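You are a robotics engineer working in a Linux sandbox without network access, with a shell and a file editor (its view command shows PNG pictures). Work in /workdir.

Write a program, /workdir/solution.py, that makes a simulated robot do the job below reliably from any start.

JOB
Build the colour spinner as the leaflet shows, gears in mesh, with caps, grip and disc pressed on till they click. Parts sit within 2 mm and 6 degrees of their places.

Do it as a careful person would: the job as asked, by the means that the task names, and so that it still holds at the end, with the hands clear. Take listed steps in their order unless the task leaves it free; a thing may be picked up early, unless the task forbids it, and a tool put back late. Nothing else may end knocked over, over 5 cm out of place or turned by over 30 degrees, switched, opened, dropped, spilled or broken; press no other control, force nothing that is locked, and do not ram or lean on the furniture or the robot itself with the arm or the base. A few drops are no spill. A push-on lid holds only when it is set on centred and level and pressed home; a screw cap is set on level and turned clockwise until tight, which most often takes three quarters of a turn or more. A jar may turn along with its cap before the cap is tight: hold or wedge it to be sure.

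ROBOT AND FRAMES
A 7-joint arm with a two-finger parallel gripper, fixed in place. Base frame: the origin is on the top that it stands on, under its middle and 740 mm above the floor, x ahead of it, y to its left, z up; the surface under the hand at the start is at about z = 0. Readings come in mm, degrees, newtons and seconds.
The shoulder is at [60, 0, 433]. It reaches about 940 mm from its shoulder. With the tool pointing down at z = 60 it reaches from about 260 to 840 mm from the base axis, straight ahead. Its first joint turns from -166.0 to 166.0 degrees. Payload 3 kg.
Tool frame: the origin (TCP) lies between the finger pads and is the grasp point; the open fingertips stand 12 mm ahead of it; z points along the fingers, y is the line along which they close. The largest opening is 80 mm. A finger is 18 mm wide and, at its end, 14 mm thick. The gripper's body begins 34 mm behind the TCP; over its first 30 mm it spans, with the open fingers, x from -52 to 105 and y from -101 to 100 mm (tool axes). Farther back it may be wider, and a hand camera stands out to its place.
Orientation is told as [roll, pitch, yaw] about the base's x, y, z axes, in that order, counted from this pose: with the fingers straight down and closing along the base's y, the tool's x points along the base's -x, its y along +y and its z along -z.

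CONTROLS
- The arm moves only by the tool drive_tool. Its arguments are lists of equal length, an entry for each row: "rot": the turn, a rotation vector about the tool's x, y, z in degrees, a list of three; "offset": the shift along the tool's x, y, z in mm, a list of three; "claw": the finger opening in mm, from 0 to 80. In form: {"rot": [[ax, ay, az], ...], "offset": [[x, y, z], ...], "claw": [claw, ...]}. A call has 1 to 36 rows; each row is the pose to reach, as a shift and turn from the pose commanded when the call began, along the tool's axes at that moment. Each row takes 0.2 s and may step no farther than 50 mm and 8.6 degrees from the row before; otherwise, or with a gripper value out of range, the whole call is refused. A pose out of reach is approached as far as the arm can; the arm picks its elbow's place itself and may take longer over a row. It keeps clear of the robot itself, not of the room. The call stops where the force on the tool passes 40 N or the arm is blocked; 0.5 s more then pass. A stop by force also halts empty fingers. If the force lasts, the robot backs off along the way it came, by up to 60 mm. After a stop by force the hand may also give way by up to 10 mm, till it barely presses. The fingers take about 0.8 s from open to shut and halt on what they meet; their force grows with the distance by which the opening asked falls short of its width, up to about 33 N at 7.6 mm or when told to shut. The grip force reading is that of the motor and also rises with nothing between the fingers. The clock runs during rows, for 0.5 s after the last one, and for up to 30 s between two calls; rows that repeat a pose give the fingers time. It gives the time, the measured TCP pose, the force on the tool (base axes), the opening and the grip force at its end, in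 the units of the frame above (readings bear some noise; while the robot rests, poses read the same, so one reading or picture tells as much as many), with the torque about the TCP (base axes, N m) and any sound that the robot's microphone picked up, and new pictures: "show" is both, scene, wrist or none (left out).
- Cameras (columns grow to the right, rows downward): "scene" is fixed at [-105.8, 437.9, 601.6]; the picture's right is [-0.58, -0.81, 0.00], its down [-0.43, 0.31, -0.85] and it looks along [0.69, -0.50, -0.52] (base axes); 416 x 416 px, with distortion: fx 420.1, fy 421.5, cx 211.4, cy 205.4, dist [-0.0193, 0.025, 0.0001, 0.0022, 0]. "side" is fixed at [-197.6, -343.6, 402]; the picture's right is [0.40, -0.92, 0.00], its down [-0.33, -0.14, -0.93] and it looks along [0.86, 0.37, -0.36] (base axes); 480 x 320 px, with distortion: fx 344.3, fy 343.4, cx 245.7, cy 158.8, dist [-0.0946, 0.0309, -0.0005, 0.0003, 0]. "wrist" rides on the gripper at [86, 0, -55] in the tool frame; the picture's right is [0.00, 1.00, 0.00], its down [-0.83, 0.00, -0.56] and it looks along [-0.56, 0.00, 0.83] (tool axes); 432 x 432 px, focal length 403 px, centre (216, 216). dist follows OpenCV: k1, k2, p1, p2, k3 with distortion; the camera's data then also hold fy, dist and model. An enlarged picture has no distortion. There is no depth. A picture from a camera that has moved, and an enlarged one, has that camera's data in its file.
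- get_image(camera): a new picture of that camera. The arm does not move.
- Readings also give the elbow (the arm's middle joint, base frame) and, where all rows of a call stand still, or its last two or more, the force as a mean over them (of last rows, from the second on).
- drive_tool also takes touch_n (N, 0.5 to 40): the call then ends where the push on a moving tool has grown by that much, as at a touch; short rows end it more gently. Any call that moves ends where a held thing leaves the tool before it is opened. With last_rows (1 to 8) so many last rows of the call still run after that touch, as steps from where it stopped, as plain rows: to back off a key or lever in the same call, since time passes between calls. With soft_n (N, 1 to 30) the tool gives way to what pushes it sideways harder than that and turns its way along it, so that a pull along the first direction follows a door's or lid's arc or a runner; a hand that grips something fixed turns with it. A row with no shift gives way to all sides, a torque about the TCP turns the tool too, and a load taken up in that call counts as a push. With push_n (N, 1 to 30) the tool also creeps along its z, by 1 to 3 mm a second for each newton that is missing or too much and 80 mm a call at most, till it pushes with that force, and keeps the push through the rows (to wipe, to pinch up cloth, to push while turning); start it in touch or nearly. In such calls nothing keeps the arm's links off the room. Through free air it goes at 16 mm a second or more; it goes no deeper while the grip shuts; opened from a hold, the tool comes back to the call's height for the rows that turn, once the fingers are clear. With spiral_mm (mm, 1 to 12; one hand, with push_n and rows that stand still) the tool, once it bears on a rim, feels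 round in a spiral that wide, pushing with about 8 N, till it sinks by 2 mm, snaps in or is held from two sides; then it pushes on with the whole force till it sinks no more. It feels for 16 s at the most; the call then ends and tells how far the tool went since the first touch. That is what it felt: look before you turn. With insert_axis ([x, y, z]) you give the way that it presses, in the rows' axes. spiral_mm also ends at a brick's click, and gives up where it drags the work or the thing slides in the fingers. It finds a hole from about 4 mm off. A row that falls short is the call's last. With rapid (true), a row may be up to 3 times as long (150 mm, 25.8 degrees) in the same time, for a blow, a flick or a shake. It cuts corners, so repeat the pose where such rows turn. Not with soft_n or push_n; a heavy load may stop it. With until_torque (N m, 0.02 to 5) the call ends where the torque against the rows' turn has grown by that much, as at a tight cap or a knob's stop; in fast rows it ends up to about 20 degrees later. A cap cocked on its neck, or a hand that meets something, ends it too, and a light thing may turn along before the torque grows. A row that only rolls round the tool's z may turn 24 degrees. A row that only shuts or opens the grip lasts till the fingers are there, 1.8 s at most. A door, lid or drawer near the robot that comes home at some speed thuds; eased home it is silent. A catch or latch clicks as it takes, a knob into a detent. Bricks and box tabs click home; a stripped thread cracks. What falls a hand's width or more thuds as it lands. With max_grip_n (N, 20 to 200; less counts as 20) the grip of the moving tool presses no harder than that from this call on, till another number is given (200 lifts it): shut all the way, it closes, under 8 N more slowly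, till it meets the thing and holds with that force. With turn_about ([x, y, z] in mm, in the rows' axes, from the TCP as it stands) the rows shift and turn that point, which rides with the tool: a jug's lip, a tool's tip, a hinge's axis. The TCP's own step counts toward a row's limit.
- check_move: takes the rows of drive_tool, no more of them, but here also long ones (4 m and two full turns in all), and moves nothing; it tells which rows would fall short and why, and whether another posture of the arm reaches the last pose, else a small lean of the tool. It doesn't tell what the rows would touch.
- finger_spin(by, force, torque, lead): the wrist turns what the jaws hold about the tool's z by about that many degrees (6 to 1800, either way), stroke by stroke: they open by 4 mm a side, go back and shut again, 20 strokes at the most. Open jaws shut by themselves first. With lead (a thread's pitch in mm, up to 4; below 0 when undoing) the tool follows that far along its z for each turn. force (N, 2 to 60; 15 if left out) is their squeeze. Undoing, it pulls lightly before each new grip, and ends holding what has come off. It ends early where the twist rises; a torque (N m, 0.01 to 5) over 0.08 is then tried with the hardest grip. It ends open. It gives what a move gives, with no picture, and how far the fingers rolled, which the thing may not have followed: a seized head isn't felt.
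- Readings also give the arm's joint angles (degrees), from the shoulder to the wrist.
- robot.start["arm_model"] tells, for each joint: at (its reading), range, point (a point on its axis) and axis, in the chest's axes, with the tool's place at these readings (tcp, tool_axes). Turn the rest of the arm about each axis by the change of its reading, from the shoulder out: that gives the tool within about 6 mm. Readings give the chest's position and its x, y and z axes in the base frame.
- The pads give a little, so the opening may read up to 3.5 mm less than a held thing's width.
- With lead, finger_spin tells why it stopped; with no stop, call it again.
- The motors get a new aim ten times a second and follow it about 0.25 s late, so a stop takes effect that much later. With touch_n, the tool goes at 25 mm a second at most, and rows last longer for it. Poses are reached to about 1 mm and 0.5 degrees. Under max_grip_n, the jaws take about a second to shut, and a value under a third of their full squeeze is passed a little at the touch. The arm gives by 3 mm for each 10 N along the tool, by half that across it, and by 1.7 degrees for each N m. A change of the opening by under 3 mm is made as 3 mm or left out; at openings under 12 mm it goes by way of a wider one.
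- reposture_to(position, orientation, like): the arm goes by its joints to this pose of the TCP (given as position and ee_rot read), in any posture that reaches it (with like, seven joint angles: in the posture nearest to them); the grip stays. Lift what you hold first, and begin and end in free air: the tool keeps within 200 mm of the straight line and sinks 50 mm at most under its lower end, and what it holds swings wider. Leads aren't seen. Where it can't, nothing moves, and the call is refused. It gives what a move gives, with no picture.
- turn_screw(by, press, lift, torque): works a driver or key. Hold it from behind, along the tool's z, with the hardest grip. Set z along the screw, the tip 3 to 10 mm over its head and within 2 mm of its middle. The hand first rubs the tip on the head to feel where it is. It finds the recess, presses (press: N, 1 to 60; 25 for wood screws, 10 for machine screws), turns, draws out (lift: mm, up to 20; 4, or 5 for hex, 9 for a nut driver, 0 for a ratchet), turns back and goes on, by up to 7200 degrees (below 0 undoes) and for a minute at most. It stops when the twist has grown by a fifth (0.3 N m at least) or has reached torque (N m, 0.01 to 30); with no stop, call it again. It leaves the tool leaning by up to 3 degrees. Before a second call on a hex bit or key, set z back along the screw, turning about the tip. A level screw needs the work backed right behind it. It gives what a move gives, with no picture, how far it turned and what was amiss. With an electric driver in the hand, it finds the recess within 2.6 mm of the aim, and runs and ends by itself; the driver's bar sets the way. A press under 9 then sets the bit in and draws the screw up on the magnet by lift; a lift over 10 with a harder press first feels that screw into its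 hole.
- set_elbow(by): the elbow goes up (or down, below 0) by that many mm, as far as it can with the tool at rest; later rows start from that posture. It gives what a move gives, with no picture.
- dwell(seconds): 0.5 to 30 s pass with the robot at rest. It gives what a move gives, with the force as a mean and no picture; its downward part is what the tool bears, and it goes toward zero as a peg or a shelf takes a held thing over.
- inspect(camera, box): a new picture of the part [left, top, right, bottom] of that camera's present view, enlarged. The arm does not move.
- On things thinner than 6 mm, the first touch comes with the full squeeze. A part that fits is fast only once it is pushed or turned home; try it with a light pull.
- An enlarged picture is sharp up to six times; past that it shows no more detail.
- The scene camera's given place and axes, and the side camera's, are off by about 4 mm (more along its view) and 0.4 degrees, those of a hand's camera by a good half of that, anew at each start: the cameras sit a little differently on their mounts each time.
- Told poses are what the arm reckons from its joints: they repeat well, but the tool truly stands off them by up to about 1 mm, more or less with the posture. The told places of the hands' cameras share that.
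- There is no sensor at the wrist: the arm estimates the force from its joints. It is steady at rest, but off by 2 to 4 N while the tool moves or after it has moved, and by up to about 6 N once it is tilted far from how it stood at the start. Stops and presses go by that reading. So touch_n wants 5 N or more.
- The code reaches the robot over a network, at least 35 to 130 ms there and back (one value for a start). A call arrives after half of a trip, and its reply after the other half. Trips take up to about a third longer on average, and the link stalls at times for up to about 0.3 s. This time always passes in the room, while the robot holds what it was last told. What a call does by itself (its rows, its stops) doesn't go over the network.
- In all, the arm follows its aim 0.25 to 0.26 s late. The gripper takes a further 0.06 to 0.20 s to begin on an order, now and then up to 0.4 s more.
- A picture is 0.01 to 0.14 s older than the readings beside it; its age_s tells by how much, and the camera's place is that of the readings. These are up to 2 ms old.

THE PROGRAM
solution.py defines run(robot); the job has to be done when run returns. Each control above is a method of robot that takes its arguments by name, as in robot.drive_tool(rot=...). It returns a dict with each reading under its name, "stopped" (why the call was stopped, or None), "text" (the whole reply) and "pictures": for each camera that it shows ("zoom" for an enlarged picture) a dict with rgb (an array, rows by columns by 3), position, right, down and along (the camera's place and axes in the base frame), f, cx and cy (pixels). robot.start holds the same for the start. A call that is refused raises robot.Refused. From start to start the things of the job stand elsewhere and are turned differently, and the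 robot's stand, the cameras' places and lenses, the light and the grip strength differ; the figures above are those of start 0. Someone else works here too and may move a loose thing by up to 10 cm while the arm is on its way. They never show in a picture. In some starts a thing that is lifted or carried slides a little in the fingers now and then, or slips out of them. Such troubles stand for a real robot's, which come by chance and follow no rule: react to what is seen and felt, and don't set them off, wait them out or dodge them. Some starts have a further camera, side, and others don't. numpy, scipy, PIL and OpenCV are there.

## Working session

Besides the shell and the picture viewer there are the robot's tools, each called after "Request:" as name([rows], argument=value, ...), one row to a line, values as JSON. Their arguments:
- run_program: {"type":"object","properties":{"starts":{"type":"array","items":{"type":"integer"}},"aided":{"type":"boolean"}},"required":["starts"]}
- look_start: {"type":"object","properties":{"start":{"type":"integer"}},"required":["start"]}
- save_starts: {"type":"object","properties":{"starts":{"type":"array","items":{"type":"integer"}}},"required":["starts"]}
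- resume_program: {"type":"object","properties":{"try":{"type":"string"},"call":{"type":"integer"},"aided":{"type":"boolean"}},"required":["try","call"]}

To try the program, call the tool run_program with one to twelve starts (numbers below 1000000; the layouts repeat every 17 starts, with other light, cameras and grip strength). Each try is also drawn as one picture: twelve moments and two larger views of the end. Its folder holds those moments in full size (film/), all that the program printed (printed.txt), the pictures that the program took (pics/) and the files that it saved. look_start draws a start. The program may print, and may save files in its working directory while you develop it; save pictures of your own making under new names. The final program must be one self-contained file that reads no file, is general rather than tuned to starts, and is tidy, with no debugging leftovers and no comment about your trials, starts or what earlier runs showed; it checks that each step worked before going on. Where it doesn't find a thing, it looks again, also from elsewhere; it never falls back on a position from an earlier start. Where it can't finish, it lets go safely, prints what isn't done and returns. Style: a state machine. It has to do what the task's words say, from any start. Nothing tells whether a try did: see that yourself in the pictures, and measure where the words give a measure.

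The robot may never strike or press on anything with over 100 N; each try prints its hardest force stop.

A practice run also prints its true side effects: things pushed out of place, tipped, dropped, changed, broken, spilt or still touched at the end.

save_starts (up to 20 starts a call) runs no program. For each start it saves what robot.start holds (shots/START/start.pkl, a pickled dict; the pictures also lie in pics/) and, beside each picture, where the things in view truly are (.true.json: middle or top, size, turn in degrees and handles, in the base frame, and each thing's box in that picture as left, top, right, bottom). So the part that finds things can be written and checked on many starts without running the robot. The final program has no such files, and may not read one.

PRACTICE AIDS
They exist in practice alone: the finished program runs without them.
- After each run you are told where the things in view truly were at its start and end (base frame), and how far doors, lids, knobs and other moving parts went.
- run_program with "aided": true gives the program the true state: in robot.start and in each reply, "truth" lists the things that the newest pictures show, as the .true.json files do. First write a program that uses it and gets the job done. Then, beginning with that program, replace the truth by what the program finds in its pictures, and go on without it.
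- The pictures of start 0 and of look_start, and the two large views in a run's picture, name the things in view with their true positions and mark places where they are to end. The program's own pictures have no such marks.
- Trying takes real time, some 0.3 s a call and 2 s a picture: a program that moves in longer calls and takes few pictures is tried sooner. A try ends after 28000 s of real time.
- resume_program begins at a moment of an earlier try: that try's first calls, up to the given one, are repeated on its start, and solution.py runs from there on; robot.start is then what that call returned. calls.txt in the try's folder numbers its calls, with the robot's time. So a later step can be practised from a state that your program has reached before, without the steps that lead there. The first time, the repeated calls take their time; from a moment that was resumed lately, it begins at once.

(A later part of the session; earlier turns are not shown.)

```bash
cd /workdir; ls; ls src dev; wc -l src/*; cat src/a_core.py src/b_robot.py
```

```text
dev
pics
runs
shots
solution.py
src
start0
tools_show.py
dev:
ba.py
base.py
build.sh
cal.pkl
col.py
collect.py
data.py
draw.py
e1.py
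e2.py
e3.py
e4.py
e5.py
e6.py
ed.py
grid.py
lg.sh
lib.py
prof.py
rect.py
t_ba.py
t_dbg.py
t_dims.py
t_dims2.py
t_fit.py
t_plan.py
t_plate.py
t_spot.py
t_stand.py
t_tip.py
tail.py
x1.py

src:
a_core.py
b_robot.py
c_kit.py
d_view.py
e_fit.py
f_spot.py
g_plan.py
h_eye.py
i_builder.py
  152 src/a_core.py
  208 src/b_robot.py
  154 src/c_kit.py
  166 src/d_view.py
  203 src/e_fit.py
   56 src/f_spot.py
  419 src/g_plan.py
  119 src/h_eye.py
  346 src/i_builder.py
 1823 total
"""Builds the colour spinner: finds the kit with the wrist camera and fits its parts in the leaflet's order.

Lengths are in mm and angles in degrees. A pose is a 4 x 4 matrix. A part's frame has its origin in
the middle of its foot and z along its bore. The plate's frame lies on the table under the plate's
middle, with x from axle A to axle D.
"""
from collections import Counter
from dataclasses import dataclass, replace
from enum import Enum, auto
from functools import lru_cache
from itertools import product

import cv2
import numpy as np
from scipy.optimize import least_squares
from scipy.spatial.transform import Rotation

X, Y, Z = np.eye(3)
DOWN = np.diag([-1.0, 1.0, -1.0])


# ---------------------------------------------------------------- geometry

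def unit(v):
    return np.asarray(v, float) / np.linalg.norm(v)


def wrap(angle, period=360.0):
    return (angle + period / 2) % period - period / 2


def turn(vector):
    """The rotation matrix of a rotation vector."""
    return cv2.Rodrigues(np.radians(np.asarray(vector, float)))[0]


def turn_vector(matrix):
    return Rotation.from_matrix(matrix).as_rotvec(degrees=True)


def swing(a, b):
    """The rotation vector of the shortest turn that takes direction a to direction b."""
    normal = np.cross(a, b)
    size = np.linalg.norm(normal)
    return (normal / size if size > 1e-9 else X) * np.degrees(np.arctan2(size, np.dot(a, b)))


def angle_between(a, b):
    return float(np.linalg.norm(swing(a, b)))


def turn_between(a, b):
    """The angle by which two poses are turned against each other."""
    return float(np.degrees(np.arccos(np.clip((np.trace(a[:3, :3].T @ b[:3, :3]) - 1) / 2, -1, 1))))


def distance_between(a, b):
    return float(np.linalg.norm(a[:3, 3] - b[:3, 3]))


def heading(v):
    return float(np.degrees(np.arctan2(v[1], v[0])))


def pose(position=(0, 0, 0), axes=np.eye(3)):
    result = np.eye(4)
    result[:3, :3], result[:3, 3] = axes, position
    return result


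def inverse(frame):
    return pose(-frame[:3, :3].T @ frame[:3, 3], frame[:3, :3].T)


def apply(frame, points):
    return np.asarray(points, float) @ frame[:3, :3].T + frame[:3, 3]


def shifted(frame, step):
    return pose(frame[:3, 3] + step, frame[:3, :3])


def gap(a, b):
    """The level distance between two points."""
    return float(np.hypot(a[0] - b[0], a[1] - b[1]))


def tool_axes(yaw, pitch=0.0):
    """Fingers down, turned by yaw; a positive pitch raises the camera's side of the hand."""
    return turn(Z * yaw) @ turn(Y * pitch) @ DOWN


def lean_and_yaw(axes):
    lean = swing(-Z, axes[:, 2])
    return lean, heading(-(turn(-lean) @ axes)[:, 0])


def ring(radius, z, count=48, x=0.0):
    angles = np.arange(count) * 2 * np.pi / count
    return np.stack([x + radius * np.cos(angles), radius * np.sin(angles), np.full(count, float(z))], 1)


def box_skin(low, high, spacing):
    """Points on the faces of a box."""
    ticks = [np.linspace(a, b, int(np.ceil((b - a) / spacing)) + 1) for a, b in zip(low, high)]
    points = np.stack(np.meshgrid(*ticks), -1).reshape(-1, 3)
    return points[(np.isclose(points, low) | np.isclose(points, high)).any(1)]


class Solid:
    """A box or an upright cylinder about a pose, for distance checks."""

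    def __init__(self, frame, half, round_=False):
        self.frame, self.half, self.round = frame, np.asarray(half, float), round_
        self.middle = frame[:3, 3]
        self.reach = float(np.linalg.norm(self.half))
        self.top = self.middle[2] + float(np.abs(frame[2, :3]) @ self.half)

    @staticmethod
    def box(frame, low, high):
        low, high = np.asarray(low, float), np.asarray(high, float)
        return Solid(frame @ pose((low + high) / 2), (high - low) / 2)

    @staticmethod
    def rod(frame, radius, bottom, top, x=0.0, y=0.0):
        return Solid(frame @ pose((x, y, (bottom + top) / 2)), (radius, radius, (top - bottom) / 2), True)

    def distance(self, points):
        local = np.abs((points - self.middle) @ self.frame[:3, :3])
        if self.round:
            over = np.stack([np.hypot(local[..., 0], local[..., 1]), local[..., 2]], -1) - self.half[1:]
        else:
            over = local - self.half
        return np.linalg.norm(np.maximum(over, 0), axis=-1) + np.minimum(over.max(-1), 0)


def clearance(balls, solids, limit=30.0):
    """The least distance between balls (rows of x, y, z, radius) and solids, up to a limit."""
    middle = balls[:, :3].mean(0)
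    spread = float((np.linalg.norm(balls[:, :3] - middle, axis=1) + balls[:, 3]).max())
    for solid in solids:
        if solid.distance(middle) - spread < limit:
            limit = min(limit, float((solid.distance(balls[:, :3]) - balls[:, 3]).min()))
    return limit


def as_balls(points, radius):
    return np.column_stack([points, np.full(len(points), float(radius))])


def moved_balls(frame, balls):
    return np.column_stack([apply(frame, balls[:, :3]), balls[:, 3]])


# ---------------------------------------------------------------- the robot

TIP = 12.0
OPEN = 80.0
CAMERA_MOUNT = pose((85.6, 0.0, -54.65), np.array([[0, 1, 0], [-0.8271, 0, -0.5621], [-0.5621, 0, 0.8271]]).T)
CAMERA_SLANT = 34.2
STAND = [Solid.box(np.eye(4), (-300, -131, 70), (150, 217, 102)),
         Solid.rod(np.eye(4), 105, 0, 100, 40),
         Solid.rod(np.eye(4), 85, 100, 500, 60)]


@lru_cache(maxsize=None)
def finger_balls(opening):
    pad = box_skin((-9, 0, -6), (9, 14, TIP), 2.3)
    pad[:, 2] = np.minimum(pad[:, 2], TIP + 7 - np.abs(pad[:, 0]))
    finger = np.vstack([as_balls(pad, 0), as_balls(box_skin((-10, 10, -34), (10, 26, -10), 4), 1)])
    finger[:, 1] += opening / 2
    return np.vstack([finger, finger * (1, -1, 1, 1)])


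@lru_cache(maxsize=None)
def body_balls():
    """The gripper's body with the box on its back, the camera on its stalk and the flange."""
    body = box_skin((-19, -102, -108), (19, 104, -34), 9)
    body[:, 0] *= 1 + (-34 - body[:, 2]) / 150
    camera = apply(CAMERA_MOUNT, box_skin((-13, -14, -27), (13, 14, -3), 7))
    return np.vstack([as_balls(np.vstack([body, camera, box_skin((-52, -13, -84), (-29, 13, -47), 7)]), 3),
                      as_balls(np.linspace((30, 0, -95), (85, 0, -73), 7), 9),
                      [[0, 0, -140, 52], [0, -55, -135, 40]]])


@lru_cache(maxsize=None)
def hand_balls(opening):
    return np.vstack([finger_balls(opening), body_balls()])


class Kinematics:
    """The arm's joint chain, to tell beforehand whether a pose lies well within reach."""

    def __init__(self, start):
        model, chest = start['arm_model'], np.array(start['chest position'])
        self.at = np.array(model['at'])
        self.low, self.high = np.array(model['range']).T
        self.points, self.axes = np.array(model['point']) + chest, np.array([unit(a) for a in model['axis']])
        self.tool = pose(np.array(model['tcp']) + chest, np.array(model['tool_axes']).T)
        self.shoulder = self.points[0]

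    def chain(self, joints):
        frame, points, axes = np.eye(4), [], []
        for point, axis, change in zip(self.points, self.axes, joints - self.at):
            points.append(apply(frame, point))
            axes.append(frame[:3, :3] @ axis)
            rotation = turn(axis * change)
            frame = frame @ pose(point - rotation @ point, rotation)
        return frame @ self.tool, np.array(points), np.array(axes)

    def azimuth(self, position):
        return heading(position - self.shoulder)

    def unwound(self, frame):
        """The tool's lean and its yaw, the latter on the turn that the last joint can follow."""
        lean, yaw = lean_and_yaw(frame[:3, :3])
        middle = self.azimuth(frame[:3, 3]) - (self.low[6] + self.high[6]) / 2
        return lean, middle + wrap(yaw - middle)

    def solve(self, frame):
        """Joint angles for a pose, with the elbow up and no joint near its end; else None."""
        azimuth = self.azimuth(frame[:3, 3])
        lean, yaw = self.unwound(frame)
        rest = np.array([azimuth, 30, 0, 125, 0, 30, azimuth - yaw])
        room = np.array([10, 10, 10, 7, 50, 8, 14])
        joints = rest.copy()
        weights = np.array([1, 1, 0.25, 1, 0.7, 1, 1])
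        for _ in range(30):
            tool, points, axes = self.chain(joints)
            error = np.r_[frame[:3, 3] - tool[:3, 3], 4 * turn_vector(frame[:3, :3] @ tool[:3, :3].T)]
            if np.abs(error).max() < 1:
                return joints if abs(joints[2]) < 45 and gap(points[5], self.shoulder) > 160 else None
            jacobian = np.vstack([np.radians(np.cross(axes, tool[:3, 3] - points)).T, 4 * axes.T]) * weights
            step = weights * (jacobian.T @ np.linalg.solve(jacobian @ jacobian.T + 0.02 * np.eye(6), error))
            joints = np.clip(joints + step * min(1, 25 / np.abs(step).max()), self.low + room, self.high - room)
        return None

    def arm_balls(self, joints):
        """The wrist and the forearm."""
        tool, points, axes = self.chain(joints)
        wrist = points[5]
        return np.vstack([as_balls(np.linspace(wrist, apply(tool, (0, 0, -215)), 3), 62),
                          as_balls(np.linspace(wrist, wrist - 300 * axes[4], 6), 70),
                          as_balls(wrist + np.outer((-60, 60), axes[5]), 55)])


class Arm:
    """Moves the tool to poses of the base frame."""

    def __init__(self, robot):
        self.robot = robot
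        self.kinematics = Kinematics(robot.start)
        self.claw = OPEN
        self.aim = None
        self.offset, self.comparisons = np.zeros(3), 0
        self.take(robot.start, None)
        self.home_azimuth = heading(self.at[:3, 3])

    def take(self, reply, aim):
        """Takes in a reply, and keeps the estimate of the commanded pose close to the readings."""
        self.reply = reply
        axes = Rotation.from_euler('xyz', reply['ee_rot'], degrees=True).as_matrix() @ DOWN
        self.at = pose(reply['position'] + self.offset, axes)
        self.opening = reply['opening']
        self.stopped = reply['stopped']
        self.clicked = 'click' in reply['text'].lower()
        self.arrived = aim is not None and not self.stopped and self.is_near(aim, 2.5, 1.3)
        if self.arrived:
            error = turn_vector(self.at[:3, :3] @ aim[:3, :3].T)
            self.aim = pose(aim[:3, 3] + 0.25 * (self.at - aim)[:3, 3], turn(0.25 * error) @ aim[:3, :3])
        else:
            self.aim = self.at
        return self.arrived

    def compare(self, camera):
        """Learns by how much the readings stand off the places told for the wrist camera."""
        self.comparisons += 1
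        change = (camera @ inverse(CAMERA_MOUNT) - self.at)[:3, 3] / self.comparisons
        self.offset, self.at, self.aim = self.offset + change, shifted(self.at, change), shifted(self.aim, change)

    def make_up(self, share):
        """Lets the next move make up for a share of the last one's level error."""
        self.aim = shifted(self.aim, share * (self.at - self.aim)[:3, 3] * (1, 1, 0))

    def is_near(self, frame, distance, angle):
        return distance_between(self.at, frame) < distance and turn_between(self.at, frame) < angle

    def rows(self, poses):
        steps, turns = [inverse(self.aim) @ frame for frame in poses], [np.zeros(3)]
        for step in steps:
            vector = turn_vector(step[:3, :3])
            long_way = vector * (1 - 360 / max(np.linalg.norm(vector), 1e-9))
            turns.append(min(vector, long_way, key=lambda way: np.linalg.norm(way - turns[-1])))
        return dict(rot=[vector.tolist() for vector in turns[1:]],
                    offset=[step[:3, 3].tolist() for step in steps], claw=[float(self.claw)] * len(steps))

    def follow(self, poses, **options):
        for first in range(0, len(poses), 23):
            batch = poses[first:first + 23]
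            if not self.take(self.robot.drive_tool(**self.rows(batch), **options), batch[-1]):
                break
        return self.arrived

    def line(self, start, goal, step=42.0):
        shift, twist = (goal - start)[:3, 3], turn_vector(goal[:3, :3] @ start[:3, :3].T)
        count = int(np.ceil(max(np.linalg.norm(shift) / step, np.linalg.norm(twist) / 7.5, 1e-6)))
        return [pose(start[:3, 3] + shift * share, turn(twist * share) @ start[:3, :3])
                for share in np.arange(1, count + 1) / count]

    def arc(self, start, goal):
        """Poses from start to goal that keep round the shoulder and turn the way that the wrist can."""
        shoulder = self.kinematics.shoulder

        def values(frame):
            lean, yaw = self.kinematics.unwound(frame)
            return np.r_[gap(frame[:3, 3], shoulder), self.kinematics.azimuth(frame[:3, 3]), frame[2, 3], yaw, lean]

        first, last = values(start), values(goal)
        change = last - first
        length = np.linalg.norm([change[0], np.radians(change[1]) * max(first[0], last[0]), change[2]])
        count = int(np.ceil(max(length / 42, (abs(change[3]) + np.linalg.norm(change[4:])) / 7.5, 1e-6)))
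        return [pose(shoulder * (1, 1, 0) + turn(Z * v[1]) @ (v[0], 0, v[2]), turn(v[4:]) @ tool_axes(v[3]))
                for v in np.linspace(first, last, count + 1)[1:]]

    def move(self, *goals, step=42.0, **options):
        """Goes in straight lines through the goals."""
        poses = []
        for goal in goals:
            poses += self.line(poses[-1] if poses else self.aim, goal, step)
        return self.follow(poses, **options)

    def can_follow(self, poses):
        poses = poses[::-1][::int(np.ceil(len(poses) / 36))][::-1]
        return 'would fall short' not in self.robot.check_move(**self.rows(poses))

    def reposture(self, frame, joints):
        orientation = Rotation.from_matrix(frame[:3, :3] @ DOWN).as_euler('xyz', degrees=True)
        try:
            reply = self.robot.reposture_to(position=frame[:3, 3].tolist(), orientation=orientation.tolist(),
                                            like=joints.tolist())
        except self.robot.Refused:
            return False
        return self.take(reply, frame)

    def set_claw(self, opening):
        self.claw = opening
        return self.follow([self.aim] * 2)

    def press(self, force, **options):
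        """Pushes straight down with a force."""
        down = (-self.aim[2, :3]).tolist()
        self.take(self.robot.drive_tool(**self.rows([self.aim] * 10), push_n=force, insert_axis=down, **options), None)

    def raise_elbow(self):
        """Keeps the elbow from wandering off to the side."""
        if abs(self.reply['joint angles'][2]) > 20:
            self.take(self.robot.set_elbow(by=150), self.aim)

    def rest(self, seconds=0.5):
        return self.take(self.robot.dwell(seconds=seconds), self.aim)
```

```bash
cd /workdir; cat src/c_kit.py src/d_view.py
```

```text
# ---------------------------------------------------------------- the kit, in the plate's frame

TABLE = (np.array([-900.0, -900.0, -50.0]), np.array([900.0, 900.0, 0.0]))
BOARD = (np.array([-330.0, -140.0, 0.0]), np.array([330.0, 60.0, 12.0]))
PLATE = (np.array([-85.0, -38.0, 12.0]), np.array([85.0, 38.0, 22.0]))
BOARD_TOP, PLATE_TOP = BOARD[1][2], PLATE[1][2]
AXLES = {'A': (-51.68, 61.6), 'B': (-17.23, 59.0), 'C': (17.23, 69.0), 'D': (51.68, 79.0)}
PEGS = [(-260, 10), (-160, 10), (160, 10), (260, 10), (-235, -95), (-180, -95), (-110, -95), (195, -95)]
# The white bar and the letters A to D on the plate: middle, half size and area.
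MARKS = [((-78.9, 0.0), (4.0, 20.5), 328.0), ((-51.85, -32.35), (4.5, 4.5), 45.0), ((-17.55, -32.05), (4.5, 4.5), 52.0),
         ((16.6, -32.05), (4.5, 4.5), 33.0), ((51.35, -32.05), (4.5, 4.5), 44.0)]
CRANK_RADIUS = 17.3
LEAFLET_WIDTH, LEAFLET_LENGTH, LEAFLET_LEAN = 420.0, 300.0, 27.0


@dataclass(frozen=True)
class Tier:
    """A round section of a part. Teeth are their count, tip radius and phase; a taper is its width and length."""
    bottom: float
    top: float
    radius: float
    teeth: tuple = None
    taper: tuple = (0.25, 0.25)
    x: float = 0.0

    @property
    def outer(self):
        return self.teeth[1] if self.teeth else self.radius


@dataclass
class Piece:
    """A convex piece of a part. Its level orders the drawing; a flat piece faces up (1) or down (-1)."""
    corners: np.ndarray
    level: float
    facing: int = 0
    hole: bool = False


class Shape:
    """A part's form: convex pieces for drawing its outline, and rods and balls for distance checks.

    The pads may hold it between the two heights of held_at. Lying, it has the tilt and middle height of lies.
    """

    def __init__(self, tiers, held_at, through=False, rings=(), bore=3.2, lies=None):
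        self.tiers, self.held_at, self.lies = tiers, held_at, lies
        self.height = max(tier.top for tier in tiers)
        self.radius = max(tier.outer for tier in tiers)
        self.middle = Z * self.height / 2
        self.grasp_point = Z * max(held_at[1] - 7, np.mean(held_at))
        self.size = float(np.hypot(self.radius, self.height / 2))
        self.weight_height = np.average([(tier.bottom + tier.top) / 2 for tier in tiers],
                                        weights=[(tier.top - tier.bottom) * tier.radius ** 2 for tier in tiers])
        self.reversible = through and len(tiers) == 1
        self.cranked = any(tier.x for tier in tiers)
        counts = [tier.teeth[0] for tier in tiers if tier.teeth]
        self.pitch = 360 / max(counts) if counts else None
        self.period = 360 if self.cranked or not counts else 360 / np.gcd.reduce(counts)
        face = max(tier.top for tier in tiers if not tier.x)
        self.pieces = [piece for tier in tiers for piece in self.pieces_of(tier)]
        self.pieces += [Piece(ring(radius, face), face + 1 / radius, 1) for radius in rings]
        self.pieces += [Piece(ring(bore, 0.8), -1, -1, True)] + [Piece(ring(bore, face - 1), face + 1, 1, True)] * through
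        self.balls = as_balls(np.vstack([ring(tier.outer, z, 24, tier.x) for tier in tiers
                                         for z in np.linspace(tier.bottom, tier.top, 3)]), 0)

    @staticmethod
    def pieces_of(tier):
        level = (tier.bottom + tier.top) / 2
        face = ring(tier.radius - tier.taper[0], tier.top, x=tier.x)
        foot = ring(tier.radius - 0.25, tier.bottom, x=tier.x)
        wall = [ring(tier.radius, z, x=tier.x) for z in (tier.bottom + 0.25, tier.top - tier.taper[1])]
        pieces = [Piece(np.vstack([face, foot] + wall), level), Piece(face, level + 0.05, 1), Piece(foot, level - 0.05, -1)]
        if tier.teeth:
            count, tip, phase = tier.teeth
            tooth = [(radius, side * width, z) for radius, width in ((tier.radius, 1.3), (tip, 0.3))
                     for side in (-1, 1) for z in (tier.bottom + width, tier.top - width)]
            tooth = np.array(tooth + [(tier.radius, 0, tier.bottom), (tier.radius, 0, tier.top)])
            pieces += [Piece(tooth @ turn(Z * (phase + 360 * n / count)).T, level) for n in range(count)]
        return pieces

    def held_tier(self):
        return next(tier for tier in self.tiers if tier.top >= self.held_at[1])

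    def solids(self, frame):
        return [Solid.rod(frame, tier.outer, tier.bottom, tier.top, tier.x) for tier in self.tiers]


def spacer(length):
    return Shape([Tier(0, length, 7.95)], (max(2, length - 11), length), True, (4.0,), lies=(90, 8))


SHARP = (0.0, 0.0)
WHEEL = Tier(0, 8.1, 21.05, (24, 25.7, 7.5), SHARP)
SMALL_TEETH = (10, 11.7, 0.0)
PINION = Shape([Tier(0, 7.8, 15.1), Tier(7.8, 19.2, 7.4, SMALL_TEETH, SHARP), Tier(19.2, 43.3, 7.2),
                Tier(43.3, 51, 4.8, taper=(0.6, 0.6))], (24, 43), lies=(102, 11))
DOUBLE_GEAR = Shape([WHEEL, Tier(8.1, 19.1, 7.4, SMALL_TEETH, SHARP)], (10, 19), True, (4.1,))
CRANK_GEAR = Shape([WHEEL, Tier(8.1, 19.3, 9), Tier(8.1, 9.6, 4.25, x=CRANK_RADIUS),
                    Tier(9.6, 25.1, 2.95, taper=(0.9, 0.9), x=CRANK_RADIUS)], (10, 19), True, (4.1,))
CAP = Shape([Tier(0, 12.6, 6.9, taper=(0.3, 1.1))], (2, 12), lies=(90, 7))
GRIP = Shape([Tier(0, 22.7, 7.25, taper=(1.0, 2.8))], (2, 20), lies=(90, 7.5))
DISC = Shape([Tier(0, 10.9, 26.1)], (2, 10.9), rings=(23.9, 4.1), bore=5.3)


@dataclass(frozen=True)
class Kind:
    """A kind of part. Its colour is a hue and a least saturation of log(red / green), log(blue / green), or a word."""
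    name: str
    shape: Shape
    colour: object
    count: int = 1


WHITE_PINION = Kind('tall pinion', PINION, 'white')
SHORT_SPACER = Kind('short spacer', spacer(10), (221, 0.55))
MEDIUM_SPACER = Kind('medium spacer', spacer(20), (-52, 0.7))
LONG_SPACER = Kind('long spacer', spacer(30), (57, 0.35))
BLUE_GEAR = Kind('blue gear', DOUBLE_GEAR, (130, 0.3))
YELLOW_GEAR = Kind('yellow gear', DOUBLE_GEAR, (-80, 0.75))
RED_GEAR = Kind('crank gear', CRANK_GEAR, (-7, 0.35))
GOLD_CAP = Kind('axle cap', CAP, (-80, 0.65), 3)
BLACK_GRIP = Kind('crank grip', GRIP, 'black')
COLOUR_DISC = Kind('colour disc', DISC, 'rainbow')
AXLE_TIP = Kind('axle tip', Shape([Tier(0, 0.9, 3.0, taper=(0.9, 0.9))], (0, 0.9)), 'white')
KINDS = [COLOUR_DISC, BLUE_GEAR, YELLOW_GEAR, RED_GEAR, WHITE_PINION, LONG_SPACER, SHORT_SPACER, MEDIUM_SPACER,
         BLACK_GRIP, GOLD_CAP]


@dataclass(frozen=True)
class Step:
    """A step of the leaflet: the part, its axle and the height of its foot. The mate is a part that is there already."""
    kind: Kind
    axle: str
    height: float
    mate: Kind = None
    clicks: bool = False

    @property
    def meshes(self):
        return bool(self.mate) and not self.clicks

    def __str__(self):
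        return f'{self.kind.name} on ' + (f'the {self.mate.name}' if self.mate and self.clicks else f'axle {self.axle}')


STEPS = [Step(WHITE_PINION, 'A', 22),
         Step(SHORT_SPACER, 'B', 22), Step(BLUE_GEAR, 'B', 32, WHITE_PINION),
         Step(MEDIUM_SPACER, 'C', 22), Step(YELLOW_GEAR, 'C', 42, BLUE_GEAR),
         Step(LONG_SPACER, 'D', 22), Step(RED_GEAR, 'D', 52, YELLOW_GEAR),
         Step(GOLD_CAP, 'B', 51.5, clicks=True), Step(GOLD_CAP, 'C', 61.5, clicks=True), Step(GOLD_CAP, 'D', 71.5, clicks=True),
         Step(BLACK_GRIP, 'D', 62.5, RED_GEAR, True), Step(COLOUR_DISC, 'A', 66, WHITE_PINION, True)]


# ---------------------------------------------------------------- pictures

def blurred(image, sigma):
    return cv2.GaussianBlur(image, (0, 0), sigma)


def sample(image, pixels, outside=None):
    pixels = pixels.astype(np.float32)
    border = dict(borderMode=cv2.BORDER_REPLICATE) if outside is None else dict(borderValue=(outside,) * 3)
    return cv2.remap(image, pixels[..., 0], pixels[..., 1], cv2.INTER_LINEAR, **border)


def grid(frame, low, high, spacing, z):
    """Points on a level of a frame, as the rows (y) and columns (x) of a picture."""
    xs, ys = np.meshgrid(*[np.arange(a, b + spacing / 2, spacing) for a, b in zip(low, high)])
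    return apply(frame, np.stack([xs, ys, np.full_like(xs, z)], -1))


class Camera:
    """What is learnt about the wrist camera: its true seat on its mount and its colour balance."""

    def __init__(self):
        self.seat = np.eye(4)
        self.gains = np.ones(3, np.float32)


class View:
    """A picture of the wrist camera."""

    def __init__(self, picture, camera):
        left, _, right = np.linalg.svd(np.stack([picture[key] for key in ('right', 'down', 'along')], 1))
        self.told = pose(picture['position'], left @ right)
        self.camera, self.raw = camera, picture['rgb'].astype(np.float32)
        self.f, self.centre = picture['f'], np.array([picture['cx'], picture['cy']]) - 0.5
        self.size = np.array(self.raw.shape[1::-1])

    @property
    def frame(self):
        return self.told @ self.camera.seat

    @property
    def eye(self):
        return self.frame[:3, 3]

    @property
    def rgb(self):
        return self.raw * self.camera.gains

    def project(self, points):
        local = apply(inverse(self.frame), points)
        return self.centre + self.f * local[..., :2] / np.maximum(local[..., 2:], 1)

    def ray(self, pixels):
        return np.insert((np.asarray(pixels, float) - self.centre) / self.f, 2, 1, -1) @ self.frame[:3, :3].T

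    def ground(self, pixels, z):
        ray = self.ray(pixels)
        return self.eye + ray * (z - self.eye[2]) / np.minimum(ray[..., 2:], -0.05)

    def scale(self, point):
        """Pixels per mm at a point."""
        return self.f / apply(inverse(self.frame), point)[2]

    def shows(self, pixels, margin=0):
        return ((pixels >= margin) & (pixels <= self.size - 1 - margin)).all(-1)

    def hidden(self, points, solids):
        """Which points lie behind one of the solids."""
        points = np.asarray(points, float)
        result = np.zeros(len(points), bool)
        ways = self.eye - points
        ways /= np.linalg.norm(ways, axis=1, keepdims=True)
        for solid in solids:
            along = ((solid.middle - points) * ways).sum(1)
            near = ~result & (np.linalg.norm(points + along[:, None] * ways - solid.middle, axis=1) < solid.reach)
            steps = np.maximum(along[near, None] + np.linspace(-solid.reach, solid.reach, 31), 1.0)
            result[near] = solid.distance(points[near, None] + steps[..., None] * ways[near, None]).min(1, initial=1) < 0
        return result


def likeness(rgb, colour, grey=100.0):
    """How much each pixel looks like a part of that colour: above 0 where it does. Grey is the board's brightness."""
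    logs = np.log((rgb + 8) / np.float32(grey + 8))
    red, blue = logs[..., 0] - logs[..., 1], logs[..., 2] - logs[..., 1]
    tint = 2 * np.maximum(np.hypot(red, blue) - 0.12, 0)
    if colour == 'white':
        return logs[..., 2] - tint
    if colour == 'black':
        return -logs.max(-1) - tint - 0.3
    if colour == 'rainbow':
        return logs.max(-1)
    hue, least = colour
    cos, sin = np.cos(np.radians(hue)), np.sin(np.radians(hue))
    along, across = red * cos + blue * sin, np.abs(blue * cos - red * sin)
    return np.clip(along - least - 3 * np.maximum(across - 0.15 * along, 0), -0.5, 0.5)


# ---------------------------------------------------------------- the plate

def find_plate(view):
    """The plate's frame by its dark top and white marks, and how well they match (up to 1)."""
    spacing = 2.0
    points = grid(np.eye(4), (-96, -48), (96, 48), spacing / 4, 0)[..., :2]
    template = np.where((np.abs(points) < PLATE[1][:2]).all(-1), 0.0, 0.3)
    for middle, half, area in MARKS:
        template[(np.abs(points - middle) < half).all(-1)] = 1.2 * area / (4 * half[0] * half[1])
    template = cv2.resize(template.astype(np.float32), (97, 49), interpolation=cv2.INTER_AREA)
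    bright = blurred(np.log(view.rgb.min(-1) + 8), 0.8)
    centre = view.ground(view.size / 2, PLATE_TOP) * (1, 1, 0)
    best = (0.0, None)
    for yaw in np.arange(0, 360, 3):
        points = grid(pose(centre, turn(Z * yaw)), (-340, -340), (340, 340), spacing, PLATE_TOP)
        pixels = view.project(points)
        scores = cv2.matchTemplate(sample(bright, pixels), template, cv2.TM_CCOEFF_NORMED)
        rows, columns = scores.shape
        inside = view.shows(pixels)
        scores *= inside[24:24 + rows, 4:4 + columns] & inside[24:24 + rows, 92:92 + columns]
        _, score, _, (column, row) = cv2.minMaxLoc(scores)
        if score > best[0]:
            best = (score, pose(points[row + 24, column + 48] * (1, 1, 0), turn(Z * yaw)))
    return best


def see_marks(view, plate, slack, blockers=()):
    """The marks that the picture shows whole near where they should be: their places on the plate, and their pixels."""
    bright = np.log(view.rgb.min(-1) + 8)
    found = []
    for middle, half, area in MARKS:
        middle, reach = np.array(middle), np.array(half) + slack + 1
        points = grid(plate, middle - reach, middle + reach, 0.2, PLATE_TOP)
        pixels = view.project(points)
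        patch = np.exp(sample(bright, pixels))
        low, high = np.percentile(patch, (20, 99.5))
        count, labels, stats, _ = cv2.connectedComponentsWithStats((patch > (low + high) / 2).astype(np.uint8))
        if count < 2 or high < 1.4 * low:
            continue
        misfits = np.abs(np.log(stats[1:, 4] * 0.04 / area))
        blob = labels == 1 + misfits.argmin()
        whole = view.shows(pixels[blob], 2).all() and not view.hidden(points[blob][::20], blockers).any()
        if whole and misfits.min() < (0.08 if area > 100 else 0.3) and not blob[[0, -1]].any() and not blob[:, [0, -1]].any():
            found.append((np.r_[middle, PLATE_TOP], view.project(points[blob].mean(0))))
    return found


def adjust(sightings, plate, camera=None):
    """The plate's frame that best explains the marks seen, and the misfit. Given the camera, its seat is found too."""
    def residuals(values):
        frame = plate @ pose(values[:3], turn(Z * values[3]))
        if camera:
            camera.seat = pose(values[4:7], turn(values[7:]))
        errors = [(view.project(apply(frame, place)) - pixel) / view.scale(frame[:3, 3])
                  for view, marks in sightings for place, pixel in marks]
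        priors = [frame[2, 3] / 1.0, *(values[4:7] / 2.5), *(values[7:] / 0.3)] if camera else [values[2] / 0.02]
        return np.r_[np.ravel(errors) / 0.3, priors]

    solution = least_squares(residuals, np.zeros(10 if camera else 4), loss='soft_l1', diff_step=None)
    misfit = 0.3 * float(np.percentile(np.abs(residuals(solution.x)[:-7 if camera else -1]), 80))
    return plate @ pose(solution.x[:3], turn(Z * solution.x[3])), misfit


def board_grey(view, plate):
    """The colour of the board as the picture has it."""
    pixels = view.project(grid(plate, BOARD[0][:2] + 8, BOARD[1][:2] - 8, 4, BOARD_TOP))
    return np.median(sample(view.raw, pixels)[view.shows(pixels)], axis=0)
```

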